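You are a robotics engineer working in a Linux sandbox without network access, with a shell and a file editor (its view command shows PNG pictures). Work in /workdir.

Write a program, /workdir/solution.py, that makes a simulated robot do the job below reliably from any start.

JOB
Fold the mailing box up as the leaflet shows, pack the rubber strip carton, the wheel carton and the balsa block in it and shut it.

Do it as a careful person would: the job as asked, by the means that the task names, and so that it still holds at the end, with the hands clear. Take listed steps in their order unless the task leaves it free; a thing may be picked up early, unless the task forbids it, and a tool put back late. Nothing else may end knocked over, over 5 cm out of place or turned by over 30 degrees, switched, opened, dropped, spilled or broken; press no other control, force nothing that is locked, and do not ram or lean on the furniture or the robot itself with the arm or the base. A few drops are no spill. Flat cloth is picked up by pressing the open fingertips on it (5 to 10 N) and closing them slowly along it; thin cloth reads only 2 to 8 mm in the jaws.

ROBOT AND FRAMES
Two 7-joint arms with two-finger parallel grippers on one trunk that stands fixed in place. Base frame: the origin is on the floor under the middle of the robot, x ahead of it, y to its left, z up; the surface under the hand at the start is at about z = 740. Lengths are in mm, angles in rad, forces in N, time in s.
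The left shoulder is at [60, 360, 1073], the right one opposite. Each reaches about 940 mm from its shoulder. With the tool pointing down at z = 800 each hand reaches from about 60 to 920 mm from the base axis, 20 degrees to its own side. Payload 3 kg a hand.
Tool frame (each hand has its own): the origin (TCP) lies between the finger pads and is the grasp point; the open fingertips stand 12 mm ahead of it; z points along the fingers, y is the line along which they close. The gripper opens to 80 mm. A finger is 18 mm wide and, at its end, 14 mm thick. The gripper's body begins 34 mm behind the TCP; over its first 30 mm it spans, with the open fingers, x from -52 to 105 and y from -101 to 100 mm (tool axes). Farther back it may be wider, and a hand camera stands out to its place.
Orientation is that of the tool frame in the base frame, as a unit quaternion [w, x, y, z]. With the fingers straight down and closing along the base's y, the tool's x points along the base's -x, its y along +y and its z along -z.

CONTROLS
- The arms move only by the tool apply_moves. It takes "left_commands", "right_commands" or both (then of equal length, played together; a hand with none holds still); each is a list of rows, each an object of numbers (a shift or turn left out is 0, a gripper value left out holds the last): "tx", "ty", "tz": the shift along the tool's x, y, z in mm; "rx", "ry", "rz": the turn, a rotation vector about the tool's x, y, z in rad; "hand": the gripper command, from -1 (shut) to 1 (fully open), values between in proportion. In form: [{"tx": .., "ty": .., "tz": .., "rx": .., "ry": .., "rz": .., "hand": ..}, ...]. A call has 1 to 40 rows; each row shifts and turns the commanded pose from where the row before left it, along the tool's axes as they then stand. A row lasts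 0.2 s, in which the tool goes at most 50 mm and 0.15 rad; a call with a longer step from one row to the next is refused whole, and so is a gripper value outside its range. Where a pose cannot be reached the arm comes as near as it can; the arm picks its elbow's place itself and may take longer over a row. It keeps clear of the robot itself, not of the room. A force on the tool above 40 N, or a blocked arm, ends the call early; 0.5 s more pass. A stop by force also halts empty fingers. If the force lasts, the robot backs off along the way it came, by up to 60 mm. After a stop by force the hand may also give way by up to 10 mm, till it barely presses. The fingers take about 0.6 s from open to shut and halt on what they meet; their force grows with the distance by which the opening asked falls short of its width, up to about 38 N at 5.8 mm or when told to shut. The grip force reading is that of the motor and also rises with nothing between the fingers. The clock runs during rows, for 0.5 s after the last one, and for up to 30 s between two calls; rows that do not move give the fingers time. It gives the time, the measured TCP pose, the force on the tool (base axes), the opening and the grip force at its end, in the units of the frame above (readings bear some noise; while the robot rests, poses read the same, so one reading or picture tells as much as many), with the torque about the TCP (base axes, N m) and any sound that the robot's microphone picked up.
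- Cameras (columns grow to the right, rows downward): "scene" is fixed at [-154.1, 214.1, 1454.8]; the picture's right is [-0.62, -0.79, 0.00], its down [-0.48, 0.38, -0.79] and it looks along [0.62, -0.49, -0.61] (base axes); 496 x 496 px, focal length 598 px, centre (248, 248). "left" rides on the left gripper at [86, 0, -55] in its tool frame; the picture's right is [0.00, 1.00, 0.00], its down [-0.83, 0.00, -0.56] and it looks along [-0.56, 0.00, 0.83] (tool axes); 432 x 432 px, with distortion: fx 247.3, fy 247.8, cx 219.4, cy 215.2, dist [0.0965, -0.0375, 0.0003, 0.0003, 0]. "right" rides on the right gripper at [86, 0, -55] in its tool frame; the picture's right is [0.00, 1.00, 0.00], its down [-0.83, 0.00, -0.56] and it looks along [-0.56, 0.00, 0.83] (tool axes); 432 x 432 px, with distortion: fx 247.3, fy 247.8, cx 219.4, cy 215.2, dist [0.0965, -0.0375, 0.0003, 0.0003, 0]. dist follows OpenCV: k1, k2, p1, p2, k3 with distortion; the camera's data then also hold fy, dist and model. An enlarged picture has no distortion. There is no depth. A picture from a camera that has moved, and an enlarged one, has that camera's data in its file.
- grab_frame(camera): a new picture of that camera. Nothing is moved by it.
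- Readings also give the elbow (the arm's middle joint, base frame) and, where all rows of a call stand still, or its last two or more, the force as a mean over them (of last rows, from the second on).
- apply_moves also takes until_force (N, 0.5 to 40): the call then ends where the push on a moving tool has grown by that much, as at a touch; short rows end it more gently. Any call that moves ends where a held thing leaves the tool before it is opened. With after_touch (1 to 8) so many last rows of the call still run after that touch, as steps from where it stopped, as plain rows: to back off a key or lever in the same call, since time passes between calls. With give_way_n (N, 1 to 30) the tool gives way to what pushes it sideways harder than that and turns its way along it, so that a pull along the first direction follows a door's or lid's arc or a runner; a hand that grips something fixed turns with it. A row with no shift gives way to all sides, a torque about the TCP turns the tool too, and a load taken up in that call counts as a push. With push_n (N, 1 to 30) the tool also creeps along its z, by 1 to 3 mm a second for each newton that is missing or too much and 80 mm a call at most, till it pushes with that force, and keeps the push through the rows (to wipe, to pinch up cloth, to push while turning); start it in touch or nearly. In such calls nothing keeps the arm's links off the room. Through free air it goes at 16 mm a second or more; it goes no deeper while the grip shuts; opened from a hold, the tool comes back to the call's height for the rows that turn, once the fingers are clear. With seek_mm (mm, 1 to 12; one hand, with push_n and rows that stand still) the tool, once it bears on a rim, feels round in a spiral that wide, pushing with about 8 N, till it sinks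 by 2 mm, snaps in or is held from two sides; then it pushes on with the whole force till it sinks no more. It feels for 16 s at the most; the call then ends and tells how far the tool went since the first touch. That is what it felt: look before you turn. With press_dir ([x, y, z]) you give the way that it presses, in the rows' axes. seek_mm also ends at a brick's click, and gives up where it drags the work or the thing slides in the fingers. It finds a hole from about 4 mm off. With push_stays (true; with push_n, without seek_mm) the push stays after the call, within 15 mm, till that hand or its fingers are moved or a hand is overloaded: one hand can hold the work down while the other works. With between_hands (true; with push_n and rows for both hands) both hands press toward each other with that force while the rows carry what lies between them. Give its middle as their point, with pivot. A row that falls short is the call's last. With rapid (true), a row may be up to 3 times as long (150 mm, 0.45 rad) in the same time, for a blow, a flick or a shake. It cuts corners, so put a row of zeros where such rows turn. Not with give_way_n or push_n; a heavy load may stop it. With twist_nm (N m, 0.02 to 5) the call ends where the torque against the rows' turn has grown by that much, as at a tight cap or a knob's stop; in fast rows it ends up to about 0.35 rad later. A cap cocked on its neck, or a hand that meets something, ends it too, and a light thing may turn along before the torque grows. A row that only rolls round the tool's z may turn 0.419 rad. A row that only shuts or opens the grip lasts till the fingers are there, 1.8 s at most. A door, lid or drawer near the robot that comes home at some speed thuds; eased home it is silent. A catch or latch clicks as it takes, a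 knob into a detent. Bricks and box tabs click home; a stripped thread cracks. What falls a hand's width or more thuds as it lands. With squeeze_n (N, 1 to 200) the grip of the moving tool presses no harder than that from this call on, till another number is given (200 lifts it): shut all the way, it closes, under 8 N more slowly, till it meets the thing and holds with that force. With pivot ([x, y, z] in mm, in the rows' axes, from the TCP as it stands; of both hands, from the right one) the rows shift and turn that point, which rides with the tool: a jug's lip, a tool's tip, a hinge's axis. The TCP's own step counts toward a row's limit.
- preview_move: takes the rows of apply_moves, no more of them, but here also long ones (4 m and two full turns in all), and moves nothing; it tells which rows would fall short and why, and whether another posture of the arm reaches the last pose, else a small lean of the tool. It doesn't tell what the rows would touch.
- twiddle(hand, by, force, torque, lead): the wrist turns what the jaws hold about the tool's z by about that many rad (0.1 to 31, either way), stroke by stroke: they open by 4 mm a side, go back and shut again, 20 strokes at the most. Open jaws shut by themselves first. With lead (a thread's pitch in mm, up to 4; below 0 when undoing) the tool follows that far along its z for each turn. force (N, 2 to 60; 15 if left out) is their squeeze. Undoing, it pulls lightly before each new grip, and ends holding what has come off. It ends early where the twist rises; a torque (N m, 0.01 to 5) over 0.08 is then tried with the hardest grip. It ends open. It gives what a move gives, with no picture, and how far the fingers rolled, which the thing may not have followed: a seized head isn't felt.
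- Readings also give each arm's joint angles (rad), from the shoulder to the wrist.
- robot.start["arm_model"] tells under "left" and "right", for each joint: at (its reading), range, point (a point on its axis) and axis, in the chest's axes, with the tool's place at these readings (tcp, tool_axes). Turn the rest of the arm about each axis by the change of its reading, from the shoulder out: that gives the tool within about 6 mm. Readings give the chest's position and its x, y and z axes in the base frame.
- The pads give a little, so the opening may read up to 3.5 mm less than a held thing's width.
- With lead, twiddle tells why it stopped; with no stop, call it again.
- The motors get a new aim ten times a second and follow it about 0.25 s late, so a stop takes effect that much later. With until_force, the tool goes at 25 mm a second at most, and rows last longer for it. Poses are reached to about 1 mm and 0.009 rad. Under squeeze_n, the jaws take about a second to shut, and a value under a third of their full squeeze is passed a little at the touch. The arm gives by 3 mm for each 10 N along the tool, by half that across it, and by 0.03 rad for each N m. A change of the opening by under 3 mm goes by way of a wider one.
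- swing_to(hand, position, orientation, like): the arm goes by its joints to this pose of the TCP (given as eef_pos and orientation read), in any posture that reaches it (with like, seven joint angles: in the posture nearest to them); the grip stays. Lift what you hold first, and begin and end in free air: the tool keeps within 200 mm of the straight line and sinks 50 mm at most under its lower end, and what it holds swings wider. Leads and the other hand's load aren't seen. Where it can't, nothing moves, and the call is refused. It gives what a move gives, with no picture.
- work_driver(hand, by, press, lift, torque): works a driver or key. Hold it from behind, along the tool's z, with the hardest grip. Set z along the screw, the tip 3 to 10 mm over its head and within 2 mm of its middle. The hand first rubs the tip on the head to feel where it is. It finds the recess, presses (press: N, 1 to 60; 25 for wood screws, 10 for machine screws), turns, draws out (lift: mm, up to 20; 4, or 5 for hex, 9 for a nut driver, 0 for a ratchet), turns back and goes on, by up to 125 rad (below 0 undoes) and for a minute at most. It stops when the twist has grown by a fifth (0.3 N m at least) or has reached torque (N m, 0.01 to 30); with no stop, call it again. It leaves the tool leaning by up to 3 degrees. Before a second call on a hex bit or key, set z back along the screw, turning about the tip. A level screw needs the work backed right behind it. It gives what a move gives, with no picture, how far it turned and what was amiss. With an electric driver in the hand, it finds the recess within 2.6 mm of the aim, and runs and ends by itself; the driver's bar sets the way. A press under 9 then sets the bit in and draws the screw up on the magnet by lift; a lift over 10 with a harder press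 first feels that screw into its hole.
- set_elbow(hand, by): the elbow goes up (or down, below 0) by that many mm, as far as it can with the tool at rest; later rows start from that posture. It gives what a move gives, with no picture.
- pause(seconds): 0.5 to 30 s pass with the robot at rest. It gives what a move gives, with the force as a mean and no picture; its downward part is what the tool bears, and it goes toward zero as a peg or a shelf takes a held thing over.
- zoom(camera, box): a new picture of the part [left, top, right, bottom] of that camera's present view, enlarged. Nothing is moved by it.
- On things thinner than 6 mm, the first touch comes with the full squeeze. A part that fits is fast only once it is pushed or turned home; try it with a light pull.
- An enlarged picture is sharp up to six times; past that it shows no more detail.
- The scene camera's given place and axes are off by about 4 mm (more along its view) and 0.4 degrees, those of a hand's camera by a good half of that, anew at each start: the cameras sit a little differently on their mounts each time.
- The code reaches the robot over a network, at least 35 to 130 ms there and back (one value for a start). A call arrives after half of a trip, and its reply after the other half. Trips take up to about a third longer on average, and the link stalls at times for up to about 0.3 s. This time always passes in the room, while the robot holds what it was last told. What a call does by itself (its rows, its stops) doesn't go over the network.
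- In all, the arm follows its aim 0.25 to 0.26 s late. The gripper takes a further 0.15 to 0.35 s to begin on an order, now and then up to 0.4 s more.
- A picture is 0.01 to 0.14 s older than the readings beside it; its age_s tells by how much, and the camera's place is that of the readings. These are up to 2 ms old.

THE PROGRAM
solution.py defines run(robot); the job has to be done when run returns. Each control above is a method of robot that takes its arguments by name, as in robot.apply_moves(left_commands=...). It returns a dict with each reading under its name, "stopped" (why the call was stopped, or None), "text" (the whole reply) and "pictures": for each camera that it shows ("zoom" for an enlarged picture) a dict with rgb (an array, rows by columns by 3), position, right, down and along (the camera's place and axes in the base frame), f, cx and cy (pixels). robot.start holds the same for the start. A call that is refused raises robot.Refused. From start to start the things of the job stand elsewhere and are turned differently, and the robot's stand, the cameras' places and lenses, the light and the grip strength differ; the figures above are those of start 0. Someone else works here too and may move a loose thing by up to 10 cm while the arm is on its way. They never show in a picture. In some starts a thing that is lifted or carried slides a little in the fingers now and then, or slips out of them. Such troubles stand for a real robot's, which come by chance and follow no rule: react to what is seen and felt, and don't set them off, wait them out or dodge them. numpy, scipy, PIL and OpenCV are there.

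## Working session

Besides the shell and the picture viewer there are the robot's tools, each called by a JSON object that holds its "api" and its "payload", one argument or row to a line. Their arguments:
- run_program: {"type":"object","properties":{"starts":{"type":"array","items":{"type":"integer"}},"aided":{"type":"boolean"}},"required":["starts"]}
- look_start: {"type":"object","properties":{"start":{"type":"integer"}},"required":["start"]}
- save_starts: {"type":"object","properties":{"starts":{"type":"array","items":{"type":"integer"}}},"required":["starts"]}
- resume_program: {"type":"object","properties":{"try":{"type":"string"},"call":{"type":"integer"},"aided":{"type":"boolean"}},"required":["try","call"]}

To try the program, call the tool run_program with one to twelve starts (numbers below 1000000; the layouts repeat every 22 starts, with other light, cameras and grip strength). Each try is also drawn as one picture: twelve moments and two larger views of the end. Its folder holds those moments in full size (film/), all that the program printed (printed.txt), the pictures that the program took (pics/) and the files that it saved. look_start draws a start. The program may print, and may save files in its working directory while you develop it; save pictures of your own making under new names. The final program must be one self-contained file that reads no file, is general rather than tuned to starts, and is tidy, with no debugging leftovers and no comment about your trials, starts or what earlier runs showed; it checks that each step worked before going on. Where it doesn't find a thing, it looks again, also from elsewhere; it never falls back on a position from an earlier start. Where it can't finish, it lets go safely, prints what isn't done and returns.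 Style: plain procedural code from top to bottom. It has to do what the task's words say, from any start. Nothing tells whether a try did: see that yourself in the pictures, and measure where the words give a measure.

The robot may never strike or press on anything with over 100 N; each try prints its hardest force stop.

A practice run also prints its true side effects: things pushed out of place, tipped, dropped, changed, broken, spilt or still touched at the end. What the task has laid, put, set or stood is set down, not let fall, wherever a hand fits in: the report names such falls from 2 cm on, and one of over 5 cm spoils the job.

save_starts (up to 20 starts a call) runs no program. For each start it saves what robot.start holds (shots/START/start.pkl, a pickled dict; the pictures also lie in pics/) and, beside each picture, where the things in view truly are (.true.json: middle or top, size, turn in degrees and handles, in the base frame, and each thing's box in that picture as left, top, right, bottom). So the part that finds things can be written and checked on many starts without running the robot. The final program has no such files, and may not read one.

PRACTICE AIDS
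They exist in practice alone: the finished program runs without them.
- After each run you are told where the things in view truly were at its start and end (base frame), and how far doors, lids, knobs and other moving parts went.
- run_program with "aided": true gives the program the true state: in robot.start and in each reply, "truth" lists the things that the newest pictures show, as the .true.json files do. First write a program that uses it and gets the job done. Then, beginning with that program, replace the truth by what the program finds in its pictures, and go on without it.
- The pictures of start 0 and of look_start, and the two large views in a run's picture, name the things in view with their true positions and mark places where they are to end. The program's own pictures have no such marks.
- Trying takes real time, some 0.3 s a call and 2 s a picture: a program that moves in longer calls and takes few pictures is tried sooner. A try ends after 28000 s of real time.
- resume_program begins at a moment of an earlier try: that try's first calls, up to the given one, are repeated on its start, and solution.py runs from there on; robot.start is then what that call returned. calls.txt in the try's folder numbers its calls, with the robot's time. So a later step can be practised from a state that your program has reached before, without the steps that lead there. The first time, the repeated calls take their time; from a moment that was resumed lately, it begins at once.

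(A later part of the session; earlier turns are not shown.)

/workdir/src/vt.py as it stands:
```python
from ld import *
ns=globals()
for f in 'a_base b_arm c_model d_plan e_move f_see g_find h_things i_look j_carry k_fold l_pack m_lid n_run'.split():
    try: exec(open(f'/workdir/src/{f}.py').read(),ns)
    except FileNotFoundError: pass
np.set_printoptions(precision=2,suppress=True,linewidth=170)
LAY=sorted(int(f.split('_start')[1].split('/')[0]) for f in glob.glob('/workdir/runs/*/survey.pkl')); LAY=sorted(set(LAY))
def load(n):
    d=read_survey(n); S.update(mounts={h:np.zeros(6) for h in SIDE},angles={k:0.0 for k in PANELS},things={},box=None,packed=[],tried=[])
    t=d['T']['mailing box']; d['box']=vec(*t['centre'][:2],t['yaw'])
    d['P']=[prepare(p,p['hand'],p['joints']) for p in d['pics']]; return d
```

```bash
cd /workdir/src; cat j_carry.py k_fold.py
```

```text
# ---------------------------------------------------------------- holding and shifting the box

def press_options(points, cameras=(90, -90), width=20, lean=0, toward=0, cost=0):
    """Ways to hold the box down with the fingertips."""
    options = []
    for x, y in points:
        for camera in cameras:
            rotation = tool(camera, lean, toward)
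            point = vec(x, y, CARD + half_width(rotation, UP))
            if map_at(S["table"], to_base(point)) > 20:
                touch = tips_at(point, rotation)
                options.append(dict(poses=[raised(touch, HOVER - point[2]), touch], point=point, rotation=rotation, width=width, cost=cost))
    return options


def press(hand, touch, width, force):
    """Sets the fingertips, a width apart, on a surface and bears down on it."""
    move(hand, [raised(touch, 55), raised(touch, 4)], grip=width)
    move(hand, [(2 * S["aim"][hand][0] - pose_of(hand)[0] - 6 * UP, touch[1])], step=1.3)
    bear_down(hand, force)


def pinch_option(sx, y, rotation, **more):
    point = vec(96.5 * sx, y, 23)
    grasp = tips_at(point, rotation)
    return dict(more, poses=[raised(grasp, HOVER - 23), grasp], point=point, rotation=rotation, sx=sx)


def pinch(option):
    """Takes a side wall between the fingers. The wall comes upright, and the box shifts to suit."""
    hand, grasp = option["hand"], tips_at(option["point"], option["rotation"])
    move(hand, [raised(grasp, 50)], grip=30 if S["packed"] else 44)
    move(hand, [grasp], step=25)
    set_grip(hand, 0)
    if not 1.2 < width_of(hand) < 6:
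        raise RuntimeError("the side wall is not between the fingers")


def taken_cells(names):
    """The map cells under the named things and under all that is no part of the job."""
    return np.any([draw_thing(name, S["things"][name]) for name in names] + [S["clutter"][0][1] == 0], 0)


def best_places(places, costs, now):
    """The cheapest places that differ well from each other and from the present one."""
    best = [now]
    for place in places[np.argsort(costs)]:
        if len(best) < 16 and all(np.linalg.norm((place - other) * [1, 1, 2]) > 40 for other in best):
            best.append(place)
    return best[1:]


def places_for_box():
    """Places to which the box can slide without touching anything, the handiest for the arms first."""
    rim = np.vstack(cv2.findContours(draw_box(S["box"]), cv2.RETR_LIST, cv2.CHAIN_APPROX_NONE)[0])[::3, 0, ::-1]
    rim = to_box(np.c_[MAP_CORNER + CELL * rim, np.zeros(len(rim))])
    free = distance_from(taken_cells(S["things"]))

    def spread(points, places):
        c, s = cos(places[:, 2:]), sin(places[:, 2:])
        return places[:, None, :2] + np.dstack([c * points[:, 0] - s * points[:, 1], s * points[:, 0] + c * points[:, 1]])

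    places = np.stack(np.meshgrid(np.arange(360, 680, 15.0), np.arange(-330, 300, 15.0), np.arange(-30, 91, 10.0)), -1).reshape(-1, 3)
    borne = vec((-90, -80), (90, -80), (-90, 80), (90, 80), (0, 200 if S["packed"] else -120))
    places = places[map_at(S["table"], spread(borne, places)).min(1) > 12]
    least = np.minimum(map_at(free, spread(rim, S["box"][None])) - 3, 12)
    for share in np.linspace(1, 0.1, 10):
        places = places[(map_at(free, spread(rim, S["box"] + share * (places - S["box"]))) >= least).all(1)]
    middle = spread(vec((0, 110 if S["packed"] else -30)), places)[:, 0]
    cost = (((middle - [500, 0]) / [70, 150]) ** 2).sum(1) + (places[:, 2] / 30) ** 2 + (((places - S["box"]) / [300, 300, 90]) ** 2).sum(1)
    cost += (np.maximum(40 - map_at(free, spread(rim, places)).min(1), 0) / 18) ** 2
    cost += (np.maximum(300 - map_at(S["clutter"][-1][1], places), 0) / 30) ** 2
    cost += (np.maximum(210 - spread(rim, places)[..., 0].min(1), 0) / 20) ** 2
    return best_places(places, cost, S["box"])


def carry_options(place):
    options = []
    for sx in (sx for sx in SIDES if S["angles"][SIDES[sx]] > 60):
        for camera in (90, -90):
            option = pinch_option(sx, 28, tool(camera), spare=list(PANELS))
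            option["poses"] += [tips_at(option["point"], option["rotation"], S["box"] + share * (place - S["box"])) for share in (0.5, 1)]
            options.append(option)
    return options


def carry(chosen, place):
    """Slides the box to a place by a side wall."""
    go(chosen)
    glance(chosen)
    work, start = chosen[0], S["box"]
    pinch(work)
    move(work["hand"], [tips_at(work["point"], work["rotation"], start + share * (place - start)) for share in np.linspace(0.1, 1, 10)], step=20)
    S["box"] = place.copy()
    set_grip(work["hand"], 30)
    lift(work["hand"])
    find_box()


def get_ready(options_for, *arguments):
    """Brings the hands over a step's start. Where no postures reach, the box is first shifted to where some do."""
    chosen, here = choose(*options_for(*arguments)), S["box"]
    for place in places_for_box() if chosen is None else []:
        way = choose(carry_options(place))
        S["box"] = place
        suits = way and choose(*options_for(*arguments))
        S["box"] = here
        if suits:
            carry(way, place)
            chosen = choose(*options_for(*arguments))
            break
    go(chosen)
    return chosen


# ---------------------------------------------------------------- folding the sides, ears, wings and flap

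def length_of(name):
    """From a panel's crease to its far edge."""
    _, crease, outward, outline = PANELS[name]
    return ((np.array(outline) - crease) @ heading(outward)[:2]).max()


def edge_pose(name, work, out, height):
    """Shut fingertips at a height, their face at a distance outward of a panel's crease."""
    _, crease, outward, _ = PANELS[name]
    way = heading(outward)
    point = vec(*crease, height) + work["at"] * abs(heading(outward + 90)) + (out + half_width(work["rotation"], way)) * way
    return tips_at(point, work["rotation"])


def pushing_pose(name, work, angle):
    """Where the fingers stand when they have pushed a panel round to an angle."""
    if name in EARS.values():
        sx, sy = next(key for key in EARS if EARS[key] == name)
        side = min(S["angles"][SIDES[sx]], 84) - np.interp(angle, [0, 60, 110, 150], [0, 8, 8, 0])
        rotation, shift = panel_frames({**S["angles"], name: angle, SIDES[sx]: side})[name]     # drawn upward, its corner clears the bottom
        fingers = work["rotation"]
        away = -panel_frames({**S["angles"], name: max(angle, 20)})[name][0][:, 2] * [1, 1, 0]
        corner = sum(half * fingers[:, k] * np.clip(3 * fingers[:, k] @ away, -1, 1) for k, half in ((0, 9), (1, 13.3)))
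        return tips_at(rotation @ vec(120 * sx, 113 * sy - 2, 0) + shift + corner * [1, 1, 0], fingers)
    length = length_of(name)
    if angle > 90:
        return edge_pose(name, work, (length - 11) * cos(angle) - 0.5 * sin(angle), 1.5 + (length - 11) * sin(angle) + 0.5 * cos(angle))
    return edge_pose(name, work, length * cos(angle) + 1.5 * sin(angle) - np.interp(angle, [40, 60, 90], [6, 3, 2]),
                     max(length * sin(angle) - np.interp(angle, [40, 60, 90], [7, 10, 11]), 2))


def fold_options(name):
    """The ways to push a panel round with one hand while the other holds the box down."""
    (x, y), outward = PANELS[name][1:3]
    if name in EARS.values():
        works = [dict(rotation=tool(camera, lean, camera + 180), cost=1.5 * lean) for camera in (90, -90, 0, 180) for lean in (0, 20)]
        holds = (press_options([(0, -0.8 * y)]) + press_options([(0, 148 if y < 0 else -105)], cost=5)
                 + press_options([(0, 245)], cost=20))
    elif name in SIDES.values():
        works = [dict(at=at, rotation=tool(camera), cost=15 * (camera % 180 == 0)) for at in (-62, 62) for camera in (90, -90, outward + 180)]
        holds = press_options([(-x / 8, -52), (-x / 8, 52)], width=44) + press_options([(-0.6 * x, -58), (-0.6 * x, 58)], cost=25)
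    elif name in WINGS.values():
        works = [dict(at=181, rotation=tool(-90)), dict(at=243, rotation=tool(90))]
        holds = (press_options([(-x / 4, 245)], [90], lean=25, toward=90) + press_options([(-0.63 * x, 255)], [90], cost=10)
                 + press_options([(-0.63 * x, 168)], [-90], cost=10) + press_options([(-0.63 * x, 152)], [-90], cost=30))
    else:
        works = [dict(at=at, rotation=tool(camera)) for at in (-58, 58) for camera in (90, 90 - 90 * np.sign(at))]
        holds = sum((press_options([(at, 185)], [90 - 90 * np.sign(at)]) + press_options([(at, 163)], [-90], cost=25) for at in (-58, 58)), [])
    for work in works:
        first = pushing_pose(name, work, -40) if name in EARS.values() else edge_pose(name, work, length_of(name) + 13, 1)
        hover = raised(first, TABLE + HOVER + TIP - first[0][2])
        work.update(poses=[hover, first, pushing_pose(name, work, 90), pushing_pose(name, work, 155)], spare=[name])
    return works, holds


def feel_edge(name, work, length):
    """Slides the fingertips in just above the table till they bear on a panel's edge.

    Gives the edge's distance from the crease and the fingertips' height, or None if no edge lies there.
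    """
    hand, way = work["hand"], heading(PANELS[name][2])
    move(hand, [edge_pose(name, work, length + 13, max(tips_of(hand)[2], 4)), edge_pose(name, work, length + 13, 4)], grip=0)
    move(hand, [edge_pose(name, work, length + 9, 2.5)], step=3)
    height = 0.8 - 0.7 * (tips_of(hand)[2] - 2.5)
    for out in np.arange(length + 3, length - 18, -4):
        move(hand, [edge_pose(name, work, out, height)], step=2.5)
        if force_on(hand) @ way > 3.5 + max(force_on(hand)[2] - 1, 0):
            found = out + (pose_of(hand)[0] - S["aim"][hand][0]) @ frame()[1] @ way
            return np.clip(found, length - 9, length + 3), height
        height += 0.6 * (0.8 - tips_of(hand)[2])
    return None


def raise_edge(name, work):
    """Lifts a panel by its edge, if it lies flat, so that it stays up far enough for the fingers to get behind it."""
    hand, way = work["hand"], heading(PANELS[name][2])
    for bite in (6.5, 8, 8):
        felt = feel_edge(name, work, length_of(name))
        if felt is None:
            return
        length, height = felt
        arc = [edge_pose(name, work, (length - bite) * cos(angle), (length - bite + 3) * sin(angle) + height)
               for angle in (0, 3, 7, 13, 20, 27, 34, 42)]
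        move(hand, arc[:6], step=5)
        if force_on(hand) @ way > 2.5:
            move(hand, arc[6:] + [edge_pose(name, work, length + 4, length / 2)], step=9)
            felt = feel_edge(name, work, length_of(name))
            if felt is not None:                # the push has shifted the box a little
                S["box"] = S["box"] + [*(frame()[1] @ way * min(felt[0] + 1 - length_of(name), 0))[:2], 0]
            return
        move(hand, [edge_pose(name, work, length + 13, length / 2)], step=12)
    raise RuntimeError(f"the {name} slips off the fingers")


def stand_up(name, over, least):
    """Folds a panel well past upright, so that it springs back to no less than the least angle."""
    chosen = work, hold = get_ready(fold_options, name)
    hand, begin = work["hand"], -40 if name in EARS.values() else 14
    glance(chosen)
    press(hold["hand"], tips_at(hold["point"], hold["rotation"]), hold["width"], 19)
    if name in EARS.values():
        move(hand, [raised(pushing_pose(name, work, begin), 50), pushing_pose(name, work, begin)], grip=0)
    else:
        raise_edge(name, work)
    if S["angles"][name] > 45:                  # it was folded before, but not far enough
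        over += min(4 * S["failures"], 8 if name in SIDES.values() else 16)
    move(hand, [pushing_pose(name, work, angle) for angle in np.r_[begin:50:7, 50:over - 6:13]], step=12)
    move(hand, [pushing_pose(name, work, over)], step=3)
    call("pause", seconds=10)
    move(hand, [pushing_pose(name, work, angle) for angle in np.linspace(over, 0.66 * over - 35, 5)[1:]], step=20)
    S["angles"][name] = 45.0
    lift(hand)
    lift(hold["hand"])
    S["angles"][name] = standing_angle(find_box(), name)
    if S["angles"][name] < least:
        raise RuntimeError(f"the {name} does not stay up")


# ---------------------------------------------------------------- rolling the front wall

def roll_point(front, top, inner, along):
    """A point along the inner wall, outward of the front crease and up, with the three creases at these angles."""
    angles = np.cumsum([front, top, inner])
    return vec(45, 6.7, along) @ np.c_[cos(angles), sin(angles)] + [0, 1.5]


def jaw_pose(work, out, height, width=0, lean=0, tilt=0):
    """Jaws that close across the front wall, the inner finger's far face at a distance outward of the front crease.

    The hand leans across the wall, and tilts along it, away from its camera.
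    """
    rotation = turn(heading(0), lean) @ work["rotation"] @ turn((0, 1, 0), tilt)
    return tips_at(vec(work["at"], -79 - out, height) - (width / 2 + 13.3) * turn(heading(0), lean)[:, 1], rotation)


def side_pose(work, out, height):
    """Shut fingertips outward of the side that the other hand does not hold."""
    return tips_at(vec(-work["pair"] * (107 + out), -50, height), work["rotation"])


def roll_options():
    works = [dict(at=at, pair=sx, rotation=tool(camera), cost=abs(at) / 2, spare=["front wall", "wall top", "inner wall", SIDES[-sx]])
             for at in (-25, -5, 5, 25) for sx in SIDES for camera in (0, 180)]
    for work in works:
        work["poses"] = [jaw_pose(work, 109, HOVER), side_pose(work, 26, 35), jaw_pose(work, 109, 1), jaw_pose(work, 0, 85, 44),
                         jaw_pose(work, -40, 6, 28), jaw_pose(work, -22, 9, 10, tilt=15)]
    return works, [pinch_option(sx, 50, tool(90, 15, 90), pair=sx, spare=[SIDES[sx]]) for sx in SIDES]


def raise_front_wall(work):
    """Lifts the front wall by its edge and lets it settle, then gets behind it and opens the jaws under its edge."""
    hand = work["hand"]
    shapes = (0, 0, 0), (2, 1, 1), (5, 2, 1), (9, 3, 2), (16, 5, 4), (28, 9, 7), (42, 13, 10), (54, 16, 12)
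    bites = vec((4.5, 0), (4.5, 0), (4.5, 0), (4, 0.5), (3.5, 2), (3, 4), (2.5, 5.5), (2.5, 6.5))
    for harder in (0, 1, 2, 2.5):
        felt = feel_edge("front wall", work, 95.5)
        length, height = felt or (95.5, 2.0)
        edge = np.array([roll_point(*shape, max(length, 92) - 51.7) for shape in shapes])
        if felt:
            move(hand, [jaw_pose(work, *point) for point in edge - bites + [-harder, height - 1.8]], step=9, rest=3)
            slipped = force_on(hand)[1] > -1.0
            move(hand, [jaw_pose(work, *point) for point in (edge[6] - [0, 7], edge[5] - [0, 7], (length + 3, edge[4, 1]), (length + 3, 16))], step=20)
            if slipped:
                continue
        move(hand, [jaw_pose(work, *point) for point in edge[4:] - [2, 11]], step=14)
        move(hand, [S["aim"][hand]], grip=44, rest=6)
        if np.linalg.norm(force_on(hand)) > 2.2:
            return
    raise RuntimeError("the front wall slips off the fingers")


def lock_inner_wall(work):
    """Folds the inner wall down between the jaws and presses its tabs home with the palm. Tells whether they clicked."""
    hand, clicks = work["hand"], S["clicks"]
    move(hand, [jaw_pose(work, out, up, 44) for out, up in ((-39, 27), (-40, 18), (-40, 6))], step=6)
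    for _ in range(3):
        for height in (6, 8, 10, 12):           # a slight pull upward eases the tabs along the bottom
            move(hand, [jaw_pose(work, -16.3, height)], step=2, grip=0, rest=4, squeeze_n=200)
            if width_of(hand) < 9.8:
                break
        move(hand, [jaw_pose(work, -16.3, 7, tilt=15)], step=2, squeeze_n=12)
        for height in np.arange(5, -7, -2):
            if force_on(hand)[2] < 22 and S["clicks"] < clicks + 2:
                move(hand, [jaw_pose(work, -16.3, height, tilt=15)], step=1.5)
        if S["clicks"] > clicks:
            break
    set_grip(hand, 26, squeeze_n=200)
    return S["clicks"] > clicks


def roll_front_wall():
    """Brings the front wall up, rolls its top and the inner wall over the ears and presses the tabs home."""
    chosen = work, hold = get_ready(roll_options)
    hand = work["hand"]
    glance(chosen)
    pinch(hold)
    bear_down(hold["hand"], 20)
    move(hand, [side_pose(work, 26, 85), side_pose(work, 26, 35)], grip=0)      # a side that sags lifts its ear into the roll
    move(hand, [side_pose(work, 0, 35)], step=6, rest=5)
    move(hand, [side_pose(work, 16, 40), side_pose(work, 16, 85), jaw_pose(work, 109, 85)])
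    if S["angles"]["inner wall"]:               # it was rolled before and has sprung half open
        move(hand, [jaw_pose(work, -8, 24, 70)], grip=70)
        move(hand, [jaw_pose(work, face - 83.3, up, 70) for face, up in ((50, 26), (40, 32), (28, 37), (14, 41), (1.5, 43))], step=6)
        move(hand, [jaw_pose(work, -56, 43, 44)], step=3, grip=44)
    else:
        raise_front_wall(work)
        S["angles"].update({"front wall": 52.0, "wall top": 55.0, "inner wall": 34.0})
        shapes = (77, 20, 10, 34), (81, 35, 13, 33), (83, 52, 16, 32), (85, 66, 22, 32), (86, 76, 30, 32)
        move(hand, [jaw_pose(work, *roll_point(*shape), 44, lean) for shape, lean in zip(shapes, (4, 4, 0, 0, -4))], step=8)
        move(hand, [jaw_pose(work, -36, 38, 44)], step=6)
    locked = lock_inner_wall(work)
    lift(hand)
    set_grip(hold["hand"], 30)
    lift(hold["hand"])
    if not locked:
        raise RuntimeError("the tabs did not click home")
    S["angles"].update({"front wall": 89.0, "wall top": 87.0, "inner wall": 94.0})
    S["angles"].update(dict.fromkeys([*SIDES.values(), EARS[-1, -1], EARS[1, -1]], 89.0))
```

```bash
cd /workdir/src; cat l_pack.py m_lid.py n_run.py x_dev.py; cat lg mk mkd vp.py
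```

```text
# ---------------------------------------------------------------- packing

GRASP = 7.0                 # fingertip height at which a thing is taken
CARRY = 58.0                # how far it is lifted to pass over the box's walls


def between(start, end, share):
    return start[0] + share * (end[0] - start[0]), start[1] @ Rotation.from_rotvec(share * rotation_vector(start[1].T @ end[1])).as_matrix()


def pack_options(name):
    """The ways to take a thing across its width and to set it down at its spot in the box."""
    options = []
    for camera, yaw in ((0, 0), (0, 180), (180, 0), (180, 180)):
        place = vec(*to_base(THINGS[name][1])[:2], S["box"][2] + THINGS[name][1][2] + yaw)
        grasp, put = tips_at(GRASP * UP, tool(camera), S["things"][name]), tips_at((GRASP + CARD) * UP, tool(camera), place)
        way = [between(raised(grasp, CARRY), raised(put, CARRY - CARD), share) for share in (0, 0.33, 0.67, 1)]
        turned = np.degrees(np.linalg.norm(rotation_vector(grasp[1].T @ put[1])))
        if turned < 160:
            options.append(dict(poses=[raised(grasp, HOVER), grasp, *way, put], rotation=tool(camera), place=place,
                                cost=turned / 10, spare=[name, "bottom"]))
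    return options, None


def drag_options(name, place):
    """The ways to slide a thing to a place with the fingertips on its top. The hand may lean to reach far."""
    options, shift = [], vec(*(place - S["things"][name])[:2], 0)
    for toward in range(0, 360, 30):
        for lean in (0, 25, 45) if cos(toward) < -0.4 else (0,):
            rotation = tool(toward + 180, lean, toward)
            point = (THINGS[name][0][2] + half_width(rotation, UP)) * UP - 5 * shift / np.linalg.norm(shift) - 8 * (lean > 0) * heading(toward)
            touch = tips_at(point, rotation, (*S["things"][name][:2], 0))
            hover = touch[0] + 110 * (UP - rotation[:, 2] * [1, 1, 0]), rotation        # back along a lean, so that the fingers hide nothing
            options.append(dict(poses=[hover, raised(touch, 55), touch, (touch[0] + shift, rotation)], rotation=rotation, cost=lean / 2, spare=[name]))
    return options, None


def places_for_thing(name):
    """Places to which a thing can slide without touching anything, the handiest first."""
    now = S["things"][name]
    places = now + np.stack(np.meshgrid(np.arange(-240, 241, 15), np.arange(-240, 241, 15), [0]), -1).reshape(-1, 3)
    free = distance_from(taken_cells(set(S["things"]) - {name}) | draw_box(S["box"]))
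    rim = to_base(vec(*[(x, y, 0) for x in (-0.5, 0, 0.5) for y in (-0.5, 0, 0.5)]) * THINGS[name][0], (0, 0, now[2]))[:, :2]
    least = np.minimum(map_at(free, now[:2] + rim) - 3, 8)
    for share in np.linspace(1, 0.1, 10):
        places = places[(map_at(free, (now + share * (places - now))[:, None, :2] + rim) >= least).all(1)]
    places = places[map_at(S["table"], places) > 48]
    reach = np.min([np.hypot(places[:, 0] - 60, places[:, 1] - 360 * side) for side in SIDE.values()], 0)
    cost = np.linalg.norm(places - now, axis=1) + 3 * np.maximum(reach - 720, 0)
    return best_places(places, cost + 3 * np.maximum(80 - map_at(free, places), 0) + 2 * np.maximum(150 - map_at(S["clutter"][-1][1], places), 0), now)


def sight_thing(name, hand):
    """Finds a thing again from the hand that hovers over it. Gives how far it lies from where it was taken to be."""
    before = S["things"][name]
    place = search_thing(name, [take_picture(hand)], before, 160, 2)
    if place is None:
        find_thing(name, [look_from(before[:2], 440, BASE)])
        raise RuntimeError(f"the {name} is not where it was")
    place[2] = before[2] + (place[2] - before[2] + 90) % 180 - 90
    S["things"][name] = place
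    if np.linalg.norm(place - before) > 20:
        raise RuntimeError(f"the {name} has moved")
    return vec(*(place - before)[:2], 0)


def drag(name, chosen, place):
    """Slides a thing to a place."""
    go(chosen)
    hand, (touch, end) = chosen[0]["hand"], chosen[0]["poses"][-2:]
    off = sight_thing(name, hand)
    press(hand, (touch[0] + off, touch[1]), 6, 8)
    S["things"][name] = vec(*place[:2], S["things"][name][2])
    move(hand, [(S["aim"][hand][0] + end[0] - touch[0] - off, end[1])], step=12)
    move(hand, [raised(S["aim"][hand], 15), (chosen[0]["poses"][0][0] + end[0] - touch[0], end[1])])
    sight_thing(name, hand)


def is_in_box(name):
    corners = to_base(vec((1, 1, 0), (1, -1, 0), (-1, -1, 0), (-1, 1, 0)) * THINGS[name][0] / 2, S["things"][name])
    return (abs(to_box(corners)[:, :2] - [0, 3]) < [96, 76]).all()


def transfer(name, work):
    """Takes the thing under the hovering hand and sets it down at its spot in the box."""
    hand, put, width = work["hand"], work["poses"][-1], THINGS[name][0][1]
    sight_thing(name, hand)
    grasp = tips_at(GRASP * UP, work["rotation"], S["things"][name])
    move(hand, [raised(grasp, 28)], grip=width + 20)
    if move(hand, [grasp], step=5, until_force=5):
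        raise RuntimeError(f"the fingers met something beside the {name}")
    set_grip(hand, 0)
    if abs(width_of(hand) - width + 1.5) > 4:
        raise RuntimeError(f"the {name} is not between the fingers")
    try:
        move(hand, [raised(grasp, CARRY), work["poses"][-2]], step=30)
        move(hand, [raised(put, 16)], step=15)
    finally:
        S["things"][name] = vec(*pose_of(hand)[0][:2], S["things"][name][2])
    if width_of(hand) < width - 6:
        raise RuntimeError(f"the {name} has slipped out")
    move(hand, [raised(put, -5)], step=3, until_force=3)
    set_grip(hand, width + 6)
    lift(hand)
    seen = search_thing(name, [take_picture(hand)], work["place"], 90, 2)
    S["things"][name] = work["place"] if seen is None else seen
    if not is_in_box(name):
        raise RuntimeError(f"the {name} does not lie in the box")


def pack(name):
    """Packs a thing. One that an upright hand cannot take where it lies is first slid to a handier place."""
    here = S["things"][name]
    stuck = choose(*pack_options(name)) is None
    for place in places_for_thing(name) if stuck and not is_in_box(name) else []:
        S["things"][name] = place
        suits = choose(*pack_options(name))
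        S["things"][name] = here
        way = suits and choose(*drag_options(name, place))
        if way:
            drag(name, way, place)
            break
    if not (stuck and is_in_box(name)):
        transfer(name, get_ready(pack_options, name)[0])
    del S["things"][name]
    S["packed"].append(name)


# ---------------------------------------------------------------- the lid

def on_lid(back, slope, along):
    """A point (y, z) of the lid's outer face, with the back wall at an angle and the lid at a slope to the table."""
    return vec(79, 1.5) + 45 * heading(back)[:2] + along * heading(slope)[:2] + 1.5 * heading(slope - 90)[:2]


def on_flap(slope, flap):
    """The point of the flap's outer face at which it is pushed, with the back wall upright."""
    return vec(79, 46.5) + 148 * heading(slope)[:2] + 25 * heading(slope + flap)[:2] + 1.5 * heading(slope + flap - 90)[:2]


def finger_pose(option, y, z, lean):
    """An open hand that leans away from the box, with the near corners of its fingertips at a point (y, z)."""
    away = option["away"]
    return tips_at(vec(option["at"], y + away * 9 * cos(lean), z - 9 * sin(lean)), turn(heading(180), away * lean) @ option["rotation"])


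def lid_options():
    """One hand works the lid with one finger while the rest of it passes beside the box; the other is at the front wall."""
    works = [dict(at=125 * sx, away=1, pair=sx, rotation=tool(camera), spare=list(PANELS)) for sx in SIDES for camera in (90, -90)]
    holds = [dict(at=25 * sx, away=-1, pair=sx, rotation=tool(-90), spare=list(PANELS)) for sx in SIDES]
    for work in works:
        ways = (305, HOVER, 0), (305, 21, 0), (230, 110, 0), (155, 150, 0), (300, 55, 25), (215, 90, 25), (124, 122, 25), (126, 9, 25), (40, 53, 25)
        work["poses"] = [finger_pose(work, *way) for way in ways]
    for hold in holds:
        hold["poses"] = [finger_pose(hold, *way) for way in ((-110, HOVER, 40), (-80.5, 39, 40), (-116, 90, 15), (-66, 55, 15))]
    return works, holds


def raise_lid(work):
    """Lifts the lid by its flap, gets behind it, swings it upright and then raises the back wall by their crease."""
    hand = work["hand"]

    def round_crease(ways):
        return [finger_pose(work, 124 + radius * cos(angle), 1.5 + radius * sin(angle), lean) for radius, angle, lean in ways]

    move(hand, [finger_pose(work, 305, 21, 0)], grip=80)
    move(hand, round_crease([(166, 7.3, 0), (153, 9.5, 0)]), step=6, rest=2)
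    S["angles"]["lid"] = max(S["angles"]["lid"], 25.0)
    move(hand, round_crease([(152, angle, 0) for angle in (15, 25, 35, 45, 55, 65, 78)]), step=12, rest=3)
    move(hand, round_crease([(156, 60, 0), (170, 40, 0), (200, 25, 15), (190, 16, 25)]), step=25)
    move(hand, round_crease([(125, angle, 25) for angle in (18, 30, 45)] + [(124, 60, 25), (123, 75, 25), (122, 89, 25)]), step=12, rest=3)
    move(hand, [finger_pose(work, y, z, 25) for y, z in ((123, 70), (126, 30), (130, 9.5))], step=15)
    bite = 0                                    # the finger lifts the crease by friction, so it has to bear on it
    for y in np.arange(126, 112, -2.5):
        move(hand, [finger_pose(work, y, 9.5, 25)], step=3, rest=3)
        if force_on(hand)[1] > 4:
            bite = 126 - y
            break
    S["angles"].update({"back wall": 50.0, "lid": 45.0})
    arc = (8, 86, 1), (20, 86, 1), (35, 88, 0.9), (50, 98, 0.7), (65, 113, 0.5), (82, 130, 0.4)
    move(hand, [finger_pose(work, *on_lid(back, slope, 8) - [share * bite, 0], 25) for back, slope, share in arc], step=5, rest=3)
    move(hand, [finger_pose(work, y, z, 25) for y, z in ((100, 50), (120, 42), (122, 70))], step=12)


def shut_lid():
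    """Brings the lid over, tucks its flap in behind the inner wall and presses it home."""
    chosen = work, hold = get_ready(lid_options)
    hand, other = work["hand"], hold["hand"]
    glance(chosen)
    move(other, [finger_pose(hold, -92, 39, 40)], grip=80)
    move(other, [finger_pose(hold, -80.5, 39, 40)], step=4)
    raise_lid(work)
    shapes = (47, 93), (65, 112), (80, 127), (90, 139), (90, 150), (90, 160)
    move(hand, [finger_pose(work, *on_lid(back, slope, 35), 25) for back, slope in shapes], step=5, rest=4)
    if not 1.5 < np.linalg.norm(force_on(hand)) < 14:
        raise RuntimeError("the lid does not come over")
    move(other, [finger_pose(hold, -110, 42, 40), finger_pose(hold, -116, 90, 15), finger_pose(hold, *on_flap(160, 40), 15)], step=20)
    move(other, [finger_pose(hold, *on_flap(160, flap), 15) for flap in (60, 75, 90)], step=4)
    move(hand, [finger_pose(work, *on_lid(90, 165, 35), 25)], step=4)
    move(other, [finger_pose(hold, *on_flap(slope, 108), 15) for slope in (161, 167)], step=3, rest=2)
    move(hand, [finger_pose(work, *on_lid(90, 174, 35), 25)], step=3)
    move(other, [finger_pose(hold, -82, 60, 15), finger_pose(hold, -110, 75, 25), hold["poses"][0]], step=15)
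    bear_down(hand, 13)
    home = tips_of(hand)[2] < 53.5
    lift(hand, 200)
    picture = look_from(vec(0, 0), 420)
    fit_box([picture])
    colours, shown = from_above(picture, to_base(grid_points((-70, -55), (36, 28), CELL, 48 - TABLE)))
    if not home or not shown.any() or (colours[shown][:, 0] > -0.22).mean() > 0.05:     # the things or the table still show
        raise RuntimeError("the lid does not stay shut")
    S["angles"].update({"back wall": 90.0, "lid": 90.0, "flap": 90.0})


# ---------------------------------------------------------------- the job

def job_steps():
    """The steps in the leaflet's order; the side that the arms reach where the blank lies comes first."""
    sides = sorted(SIDES.values(), key=lambda name: choose(*fold_options(name)) is None)
    return ([(f"fold up the {name}", stand_up, name, 146, 72) for name in sides]
            + [(f"fold in the {name}", stand_up, name, 156 + 6 * sy, 80 + 2 * sy) for (_, sy), name in EARS.items()]
            + [("roll in the front wall", roll_front_wall)]
            + [(f"pack the {name}", pack, name) for name in THINGS]
            + [(f"crease the {name}", stand_up, name, 160, 87) for name in WINGS.values()]
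            + [("crease the flap", stand_up, "flap", 100, 42), ("shut the lid", shut_lid)])


def attempt(title, step, *arguments):
    """Does a step, and after a mishap backs off, looks again and repeats it. Tells whether it got done."""
    S["tried"] = []
    for failures in range(7):
        S["failures"] = failures
        try:
            if failures:
                back_off()
                if step is not survey:
                    find_box()
            step(*arguments)
            return True
        except (RuntimeError, S["robot"].Refused) as mishap:
            print(f"{title}: {mishap}")
    return False


def withdraw():
    back_off()
    go(choose([{"poses": [PARK["left"]], "hand": "left"}]))


def run(robot):
    S.update(robot=robot, readings=dict(robot.start), clicks=0, box=None, things={}, packed=[], tried=[],
             angles=dict.fromkeys(PANELS, 0.0), mounts={hand: np.zeros(6) for hand in SIDE}, clutter=[(275, np.zeros(MAP_SHAPE))])
    S["aim"] = {hand: pose_of(hand) for hand in SIDE}
    steps = job_steps() if attempt("find the box and the things", survey) else [("the whole job", None)]
    while steps and steps[0][1] and attempt(*steps[0]):
        steps.pop(0)
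    try:
        withdraw()
    except (RuntimeError, robot.Refused) as mishap:
        print(f"withdraw the hands: {mishap}")
    print("Not done: " + ", ".join(title for title, *_ in steps) if steps else "The box is packed and shut.")


# ================================================================ development overlay
import pickle, base64, zlib, time, traceback
np.set_printoptions(precision=1, suppress=True, linewidth=200)
D = dict(n=0, T={}, pics=[], step=0, verbose=True, resume=None, stop=None)
SH = {'left side': 'LS', 'right side': 'RS', 'left front ear': 'LF', 'right front ear': 'RF', 'left back ear': 'LB', 'right back ear': 'RB',
      'front wall': 'FW', 'wall top': 'WT', 'inner wall': 'IW', 'back wall': 'BW', 'lid': 'LID', 'left lid wing': 'LW', 'right lid wing': 'RW', 'lid flap': 'FL'}
def log(*a):
    D.setdefault('log', []).append(f"[{D['n']} {S['readings']['t']:.0f}s] " + ' '.join(str(x) for x in a))
    open('log.txt', 'a').write(D['log'][-1] + '\n')
def angs():
    return ' '.join(f"{v}{D['T']['mailing box ' + k]['now']:.0f}" for k, v in SH.items() if 'mailing box ' + k in D['T'] and abs(D['T']['mailing box ' + k]['now']) > 1.5)
def boxerr():
    t = D['T'].get('mailing box')
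    if t is None or S['box'] is None: return ''
    return f"box off {to_box(t['centre'])[:2]} yaw {t['yaw'] - S['box'][2]:.1f} z {t['centre'][2] - 741:.0f} tilt {t['tilt']}"
def short(o): return o['hand'][0] + (str(round(np.degrees(np.arctan2(*o['rotation'][1::-1, 0])))) + (f"@{o['at']}" if 'at' in o else '') + (f"@{o['point'][0]:.0f},{o['point'][1]:.0f}" if 'point' in o else '') if 'rotation' in o else '-')
_call = call
def call(control, **a):
    try: r = _call(control, **a)
    except S['robot'].Refused as e:
        log('REFUSED', control, str(e)[:200]); raise
    D['n'] += 1
    for t in r.get('truth') or []: D['T'][t['name']] = t
    if r['stopped']: log('STOP', control, r['stopped'][:110])
    for line in r['text'].split('\n'):
        if 'heard' in line: log('SOUND', line[:100])
    if D['verbose'] and control in ('apply_moves', 'pause') and S['box'] is not None:
        h = next((k[:-9] for k in a if k.endswith('_commands')), D.get('h', 'left')); D['h'] = h
        log('   .', h[0], 'tips', tips_of(h), 'F', force_on(h), f'w {width_of(h):.1f}', '| other F', force_on(OTHER[h]), '|', angs(), '|', boxerr())
    return r
_take = take_picture
def take_picture(hand):
    p = dict(call("grab_frame", camera=hand)["pictures"][hand]); j = {arm: joints_of(arm) for arm in SIDE}
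    D['pics'].append(dict(p, hand=hand, joints=j, n=D['n'], T=dict(D['T']), box=None if S['box'] is None else S['box'].copy(), angles=dict(S['angles']), mounts=dict(S['mounts']), things=dict(S['things'])))
    return prepare(p, hand, j)
_go = go
def go(options):
    if options: log('go', *[short(o) for o in options])
    _go(options)
_fit = fit_box
def fit_box(pictures, **k):
    before = S['box'].copy(); ok = _fit(pictures, **k); log('fit', ok, S['fit'], 'moved', S['box'] - before, boxerr()); return ok
_sa = standing_angle
def standing_angle(picture, name):
    a = _sa(picture, name); log('angle', name, a, f"score {S['score']:.2f}", '|', angs()); return a
_st = search_thing
def search_thing(name, pictures, middle, reach, cell):
    p = _st(name, pictures, middle, reach, cell); t = D['T'].get(name)
    if p is not None or reach != 170: log('thing', name, p, f"score {S['score']:.2f}", '' if t is None or p is None else f"err {p[:2] - t['centre'][:2]} {(p[2] - t['yaw'] + 90) % 180 - 90:.0f}"); return p
_carry = carry
def carry(chosen, place):
    log('CARRY', S['box'], place); _carry(chosen, place)
_attempt = attempt
def attempt(title, step, *a):
    if D['stop'] is not None and D['step'] >= D['stop']: return False
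    log('=====', D['step'], title); t0 = time.process_time()
    ok = _attempt(title, step, *a); D['step'] += 1
    log('done' if ok else 'FAILED', title, f'cpu {time.process_time() - t0:.0f}', angs(), boxerr())
    pickle.dump(dict(S={k: v for k, v in S.items() if k not in ('robot', 'readings')}, n=D['n'], step=D['step'], T=D['T'], done=D.setdefault('done', []) + [title]), open(f"state{D['step']:02d}.pkl", 'wb'))
    D['done'].append(title)
    if step is survey: pickle.dump(dict(pics=D['pics'], T=D['T']), open('survey.pkl', 'wb'))
    return ok
_print = print
def print(*a):
    log('PRINT', *a); _print(f"[{D['n']}]", str(a[0])[:130] if 'Traceback' not in str(a[0]) and 'line' not in str(a[0]) else a[0], *a[1:])
_run = run
def run(robot):
    for t in robot.start.get('truth') or []: D['T'][t['name']] = t
    try:
        if D['resume'] is None: _run(robot)
        else:
            st = pickle.loads(zlib.decompress(base64.b64decode(D['resume'])))
            S.update(st['S'], tried=[], robot=robot, readings=dict(robot.start)); D.update(n=st['n'], step=st['step'], T=st['T'], done=st['done'])
            if 'experiment' in globals(): experiment()
            else:
                steps = [s for s in job_steps() if s[0] not in D['done']]
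                while steps and attempt(*steps[0]): steps.pop(0)
                withdraw(); print('left:', [s[0] for s in steps])
    except Exception:
        print(traceback.format_exc()[-900:])
    pickle.dump(D['pics'], open('pics.pkl', 'wb'))
    _print('t', S['readings']['t'], angs())
#!/bin/sh
# lg RUN FROM TO [width] [sed-expr to drop]: compact log between call numbers; angles only when changed
python3 - "$@" <<'P'
import sys,re
run,a,b=sys.argv[1],int(sys.argv[2]),int(sys.argv[3]); w=int(sys.argv[4]) if len(sys.argv)>4 else 170
last={}
for l in open(f'/workdir/runs/{run}/log.txt'):
    m=re.match(r'\[(\d+) \d+s\]',l)
    if not m or not a<=int(m[1])<=b: continue
    l=m[1]+l[m.end():].rstrip()
    for x,y in (('box off',''),('other F','o'),(' tilt 0',''),(' z 0',''),(' z 1',''),(' . ',' '),(' tips','')): l=l.replace(x,y)
    if ' F [' in l:
        def f(m):
            if last.get(m[1])==m[2]: return ''
            last[m[1]]=m[2]; return m[0]
        l=re.sub(r'\b(LS|RS|LF|RF|LB|RB|FW|WT|IW|BW|LID|LW|RW|FL)(-?\d+)',f,l)
        l=re.sub(r'-?\d+\.\d*',lambda m:str(round(float(m[0]))) ,l) if w!=171 else l
    print(re.sub(r' +',' ',l).replace('[ ','[').replace(' ]',']')[:w])
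P
#!/bin/sh
cd /workdir/src; cat "$@" > /workdir/solution.py
#!/usr/bin/env python3
# mkd [state.pkl] [extra files]: builds the dev solution
import sys,pickle,zlib,base64
src=''.join(open(f'/workdir/src/{f}.py').read() for f in 'a_base b_arm c_model d_plan e_move f_see g_find h_things i_look j_carry k_fold l_pack m_lid n_run x_dev'.split())
for a in sys.argv[1:]:
    if a.endswith('.pkl'):
        raw=open(a,'rb').read(); st=pickle.loads(raw); print('resume at call',st['n'],'after',st['done'][-1])
        src+=f"\nD['resume']={base64.b64encode(zlib.compress(raw)).decode()!r}\n"
    elif a.endswith('.py'): src+=open(a).read()
    else: src+='\n'+a+'\n'
open('/workdir/solution.py','w').write(src); compile(src,'s','exec')
import sys; sys.path.insert(0,'/workdir/src')
exec(open('/workdir/src/vt.py').read())
TN={'left wing':'left lid wing','right wing':'right lid wing','flap':'lid flap'}
def pics(run): return {p['n']:p for p in pickle.load(open(glob.glob(f'/workdir/runs/{run}')[0]+'/pics.pkl','rb'))}
def setup(p,true_box=False,true_angles=False):
    S.update(mounts=p['mounts'],angles=dict(p['angles']),things=dict(p['things']),box=None if p['box'] is None else p['box'].copy(),packed=[],tried=[])
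    t=p['T'].get('mailing box')
    if true_box: S['box']=vec(*t['centre'][:2],t['yaw'])
    if true_angles:
        for k in PANELS:
            q=p['T'].get('mailing box '+TN.get(k,k))
            if q: S['angles'][k]=q['now']
    return prepare(p,p['hand'],p['joints'])
def overlay(p,P,k=2,edges=True):
    im=cv2.resize(p['rgb'],None,fx=k,fy=k,interpolation=cv2.INTER_CUBIC)
    if edges and S['box'] is not None:
        E=box_edges(); E=E[unhidden(P,E[:,0])]
        for e,q in zip(E,project(P,to_base(E[:,0]))): cv2.circle(im,tuple(np.round((q+.5)*k*16-8).astype(int)),int(1.2*16),(255,0,0) if e[2].any() else (0,0,255),-1,cv2.LINE_AA,4)
    cv2.putText(im,f"{p['n']} {p['hand']}",(5,20),0,0.7,(0,120,0),2); return im[:int(300*k)]
def state(run,k,n):
    st=pickle.load(open(f'/workdir/runs/{run}/state{k:02d}.pkl','rb')); S.update(st['S'],tried=[]); p=pics(run)[n]; S['readings']={}
    for h in SIDE:
        F=link_frames(h,p['joints'][h])[7]; x,y,z,w=Rotation.from_matrix(F[:3,:3]).as_quat()
        S['readings'].update({h+'_joint angles':p['joints'][h],h+'_eef_pos':F[:3,3],h+'_orientation':[w,x,y,z]})
if __name__=='__main__' and len(sys.argv)>2:
    A=pics(sys.argv[1]); ims=[]
    for n in sys.argv[2:]:
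        p=A[int(n)]; ims.append(overlay(p,setup(p,True),1.5))
    save([ims[i:i+2] for i in range(0,len(ims),2)])
```

```bash
cd /workdir/src; grep -n "=====\|PRINT\|STOP" ../runs/067_start26/log.txt | tail -8; ./lg 067_start26 425 480 200
```

```text
287:[297 620s] STOP apply_moves stopped in row 8 (right hand): the force on the tool changed by as much as was asked; the commanded pose now l
293:[300 622s] ===== 11 crease the left wing
322:[330 681s] ===== 12 crease the right wing
351:[361 743s] ===== 13 crease the flap
369:[381 773s] STOP apply_moves stopped in row 2 (left hand): the force on the tool passed its limit at 40 N (the readings are from after the 
371:[381 773s] PRINT crease the flap: the left hand did not get through: stopped in row 2 (left hand): the force on the tool passed its limit at 40 N (the readings are from after the stop); the commanded pose is now the measured one
404:[416 846s] ===== 14 shut the lid
435:[449 916s] PRINT The box is packed and shut.
425 l [-125 165 151] F [1 1 2] w 80 | o [0 -2 0] | LS90 RS89 LF90 RF90 LB95 RB95 FW90 WT81 IW98 LID61 LW96 RW86 FL96 | [1 0] yaw 0
426 l [-125 315 50] F [0 1 0] w 80 | o [0 0 0] | FW89 LID25 FL60 | [1 0] yaw 0
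427 l [-125 135 119] F [0 2 0] w 80 | o [0 -1 1] | LID75 | [1 0] yaw 0 z 2 tilt 1
428 l [-124 138 6] F [0 1 -1] w 80 | o [-1 -1 0] | WT82 IW97 BW3 LID69 | [2 0] yaw 0
429 l [-125 135 6] F [0 2 1] w 80 | o [0 -2 0] | BW4 LID70 | [3 0] yaw 0
430 l [-126 133 5] F [0 3 0] w 80 | o [1 -3 0] | FW90 BW6 LID69 | [3 -1] yaw 0
431 l [-126 131 5] F [-1 6 0] w 80 | o [0 -5 0] | RF91 | [2 -2] yaw 1
432 l [-124 88 49] F [0 2 0] w 80 | o [0 -3 -1] | LS89 RF90 BW82 LID50 | [3 -1] yaw 0
433 l [-124 130 66] F [1 0 0] w 80 | o [0 -1 0] | FW89 BW40 LID40 | [2 1] yaw 1
434 l [-125 55 57] F [0 2 5] w 80 | o [0 -1 0] | LB91 BW86 LID77 | [1 1] yaw 1
435 r [-26 -93 88] F [0 0 1] w 80 | o [0 1 5] | LB89 LID78 | [1 1] yaw 1
436 r [-25 -80 72] F [0 -2 0] w 80 | o [1 1 5] | FL70 | [1 1] yaw 1
437 l [-124 54 56] F [1 4 8] w 80 | o [0 -3 -1] | FL71 | [1 1] yaw 1
438 r [-25 -75 52] F [0 -5 0] w 80 | o [0 2 5] | LID84 FL94 | [2 2] yaw 1
439 l [-125 54 54] F [0 6 13] w 80 | o [0 -5 -1] | BW87 LID83 FL95 | [2 2] yaw 1
440 r [-25 -117 126] F [0 1 0] w 80 | o [0 0 8] | BW88 LID92 FL87 | [2 2] yaw 1
441 l [-125 53 51] F [0 2 10] w 80 | o [0 0 0] | | [2 2] yaw 1
442 l [-125 52 50] F [1 -2 10] w 80 | o [1 0 0] | LID94 FL86 | [2 2] yaw 1
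443 l [-125 52 50] F [0 2 12] w 80 | o [0 -1 0] | LS90 LB90 | [2 2] yaw 1
444 l [-125 53 201] F [-1 -1 0] w 80 | o [0 0 0] | LB89 LID95 RW88 FL85 | [2 2] yaw 1
444 go l-90@0,0 r-
447 fit True (47, 62) moved [-0.3 3. 1.] [0.9 -1.] yaw -0.3
447 done shut the lid cpu 1 LS90 RS90 LF90 RF90 LB89 RB90 FW89 WT82 IW97 BW88 LID95 LW96 RW88 FL85 [0.9 -1.] yaw -0.3
447 go l- r-
449 PRINT The box is packed and shut.
```

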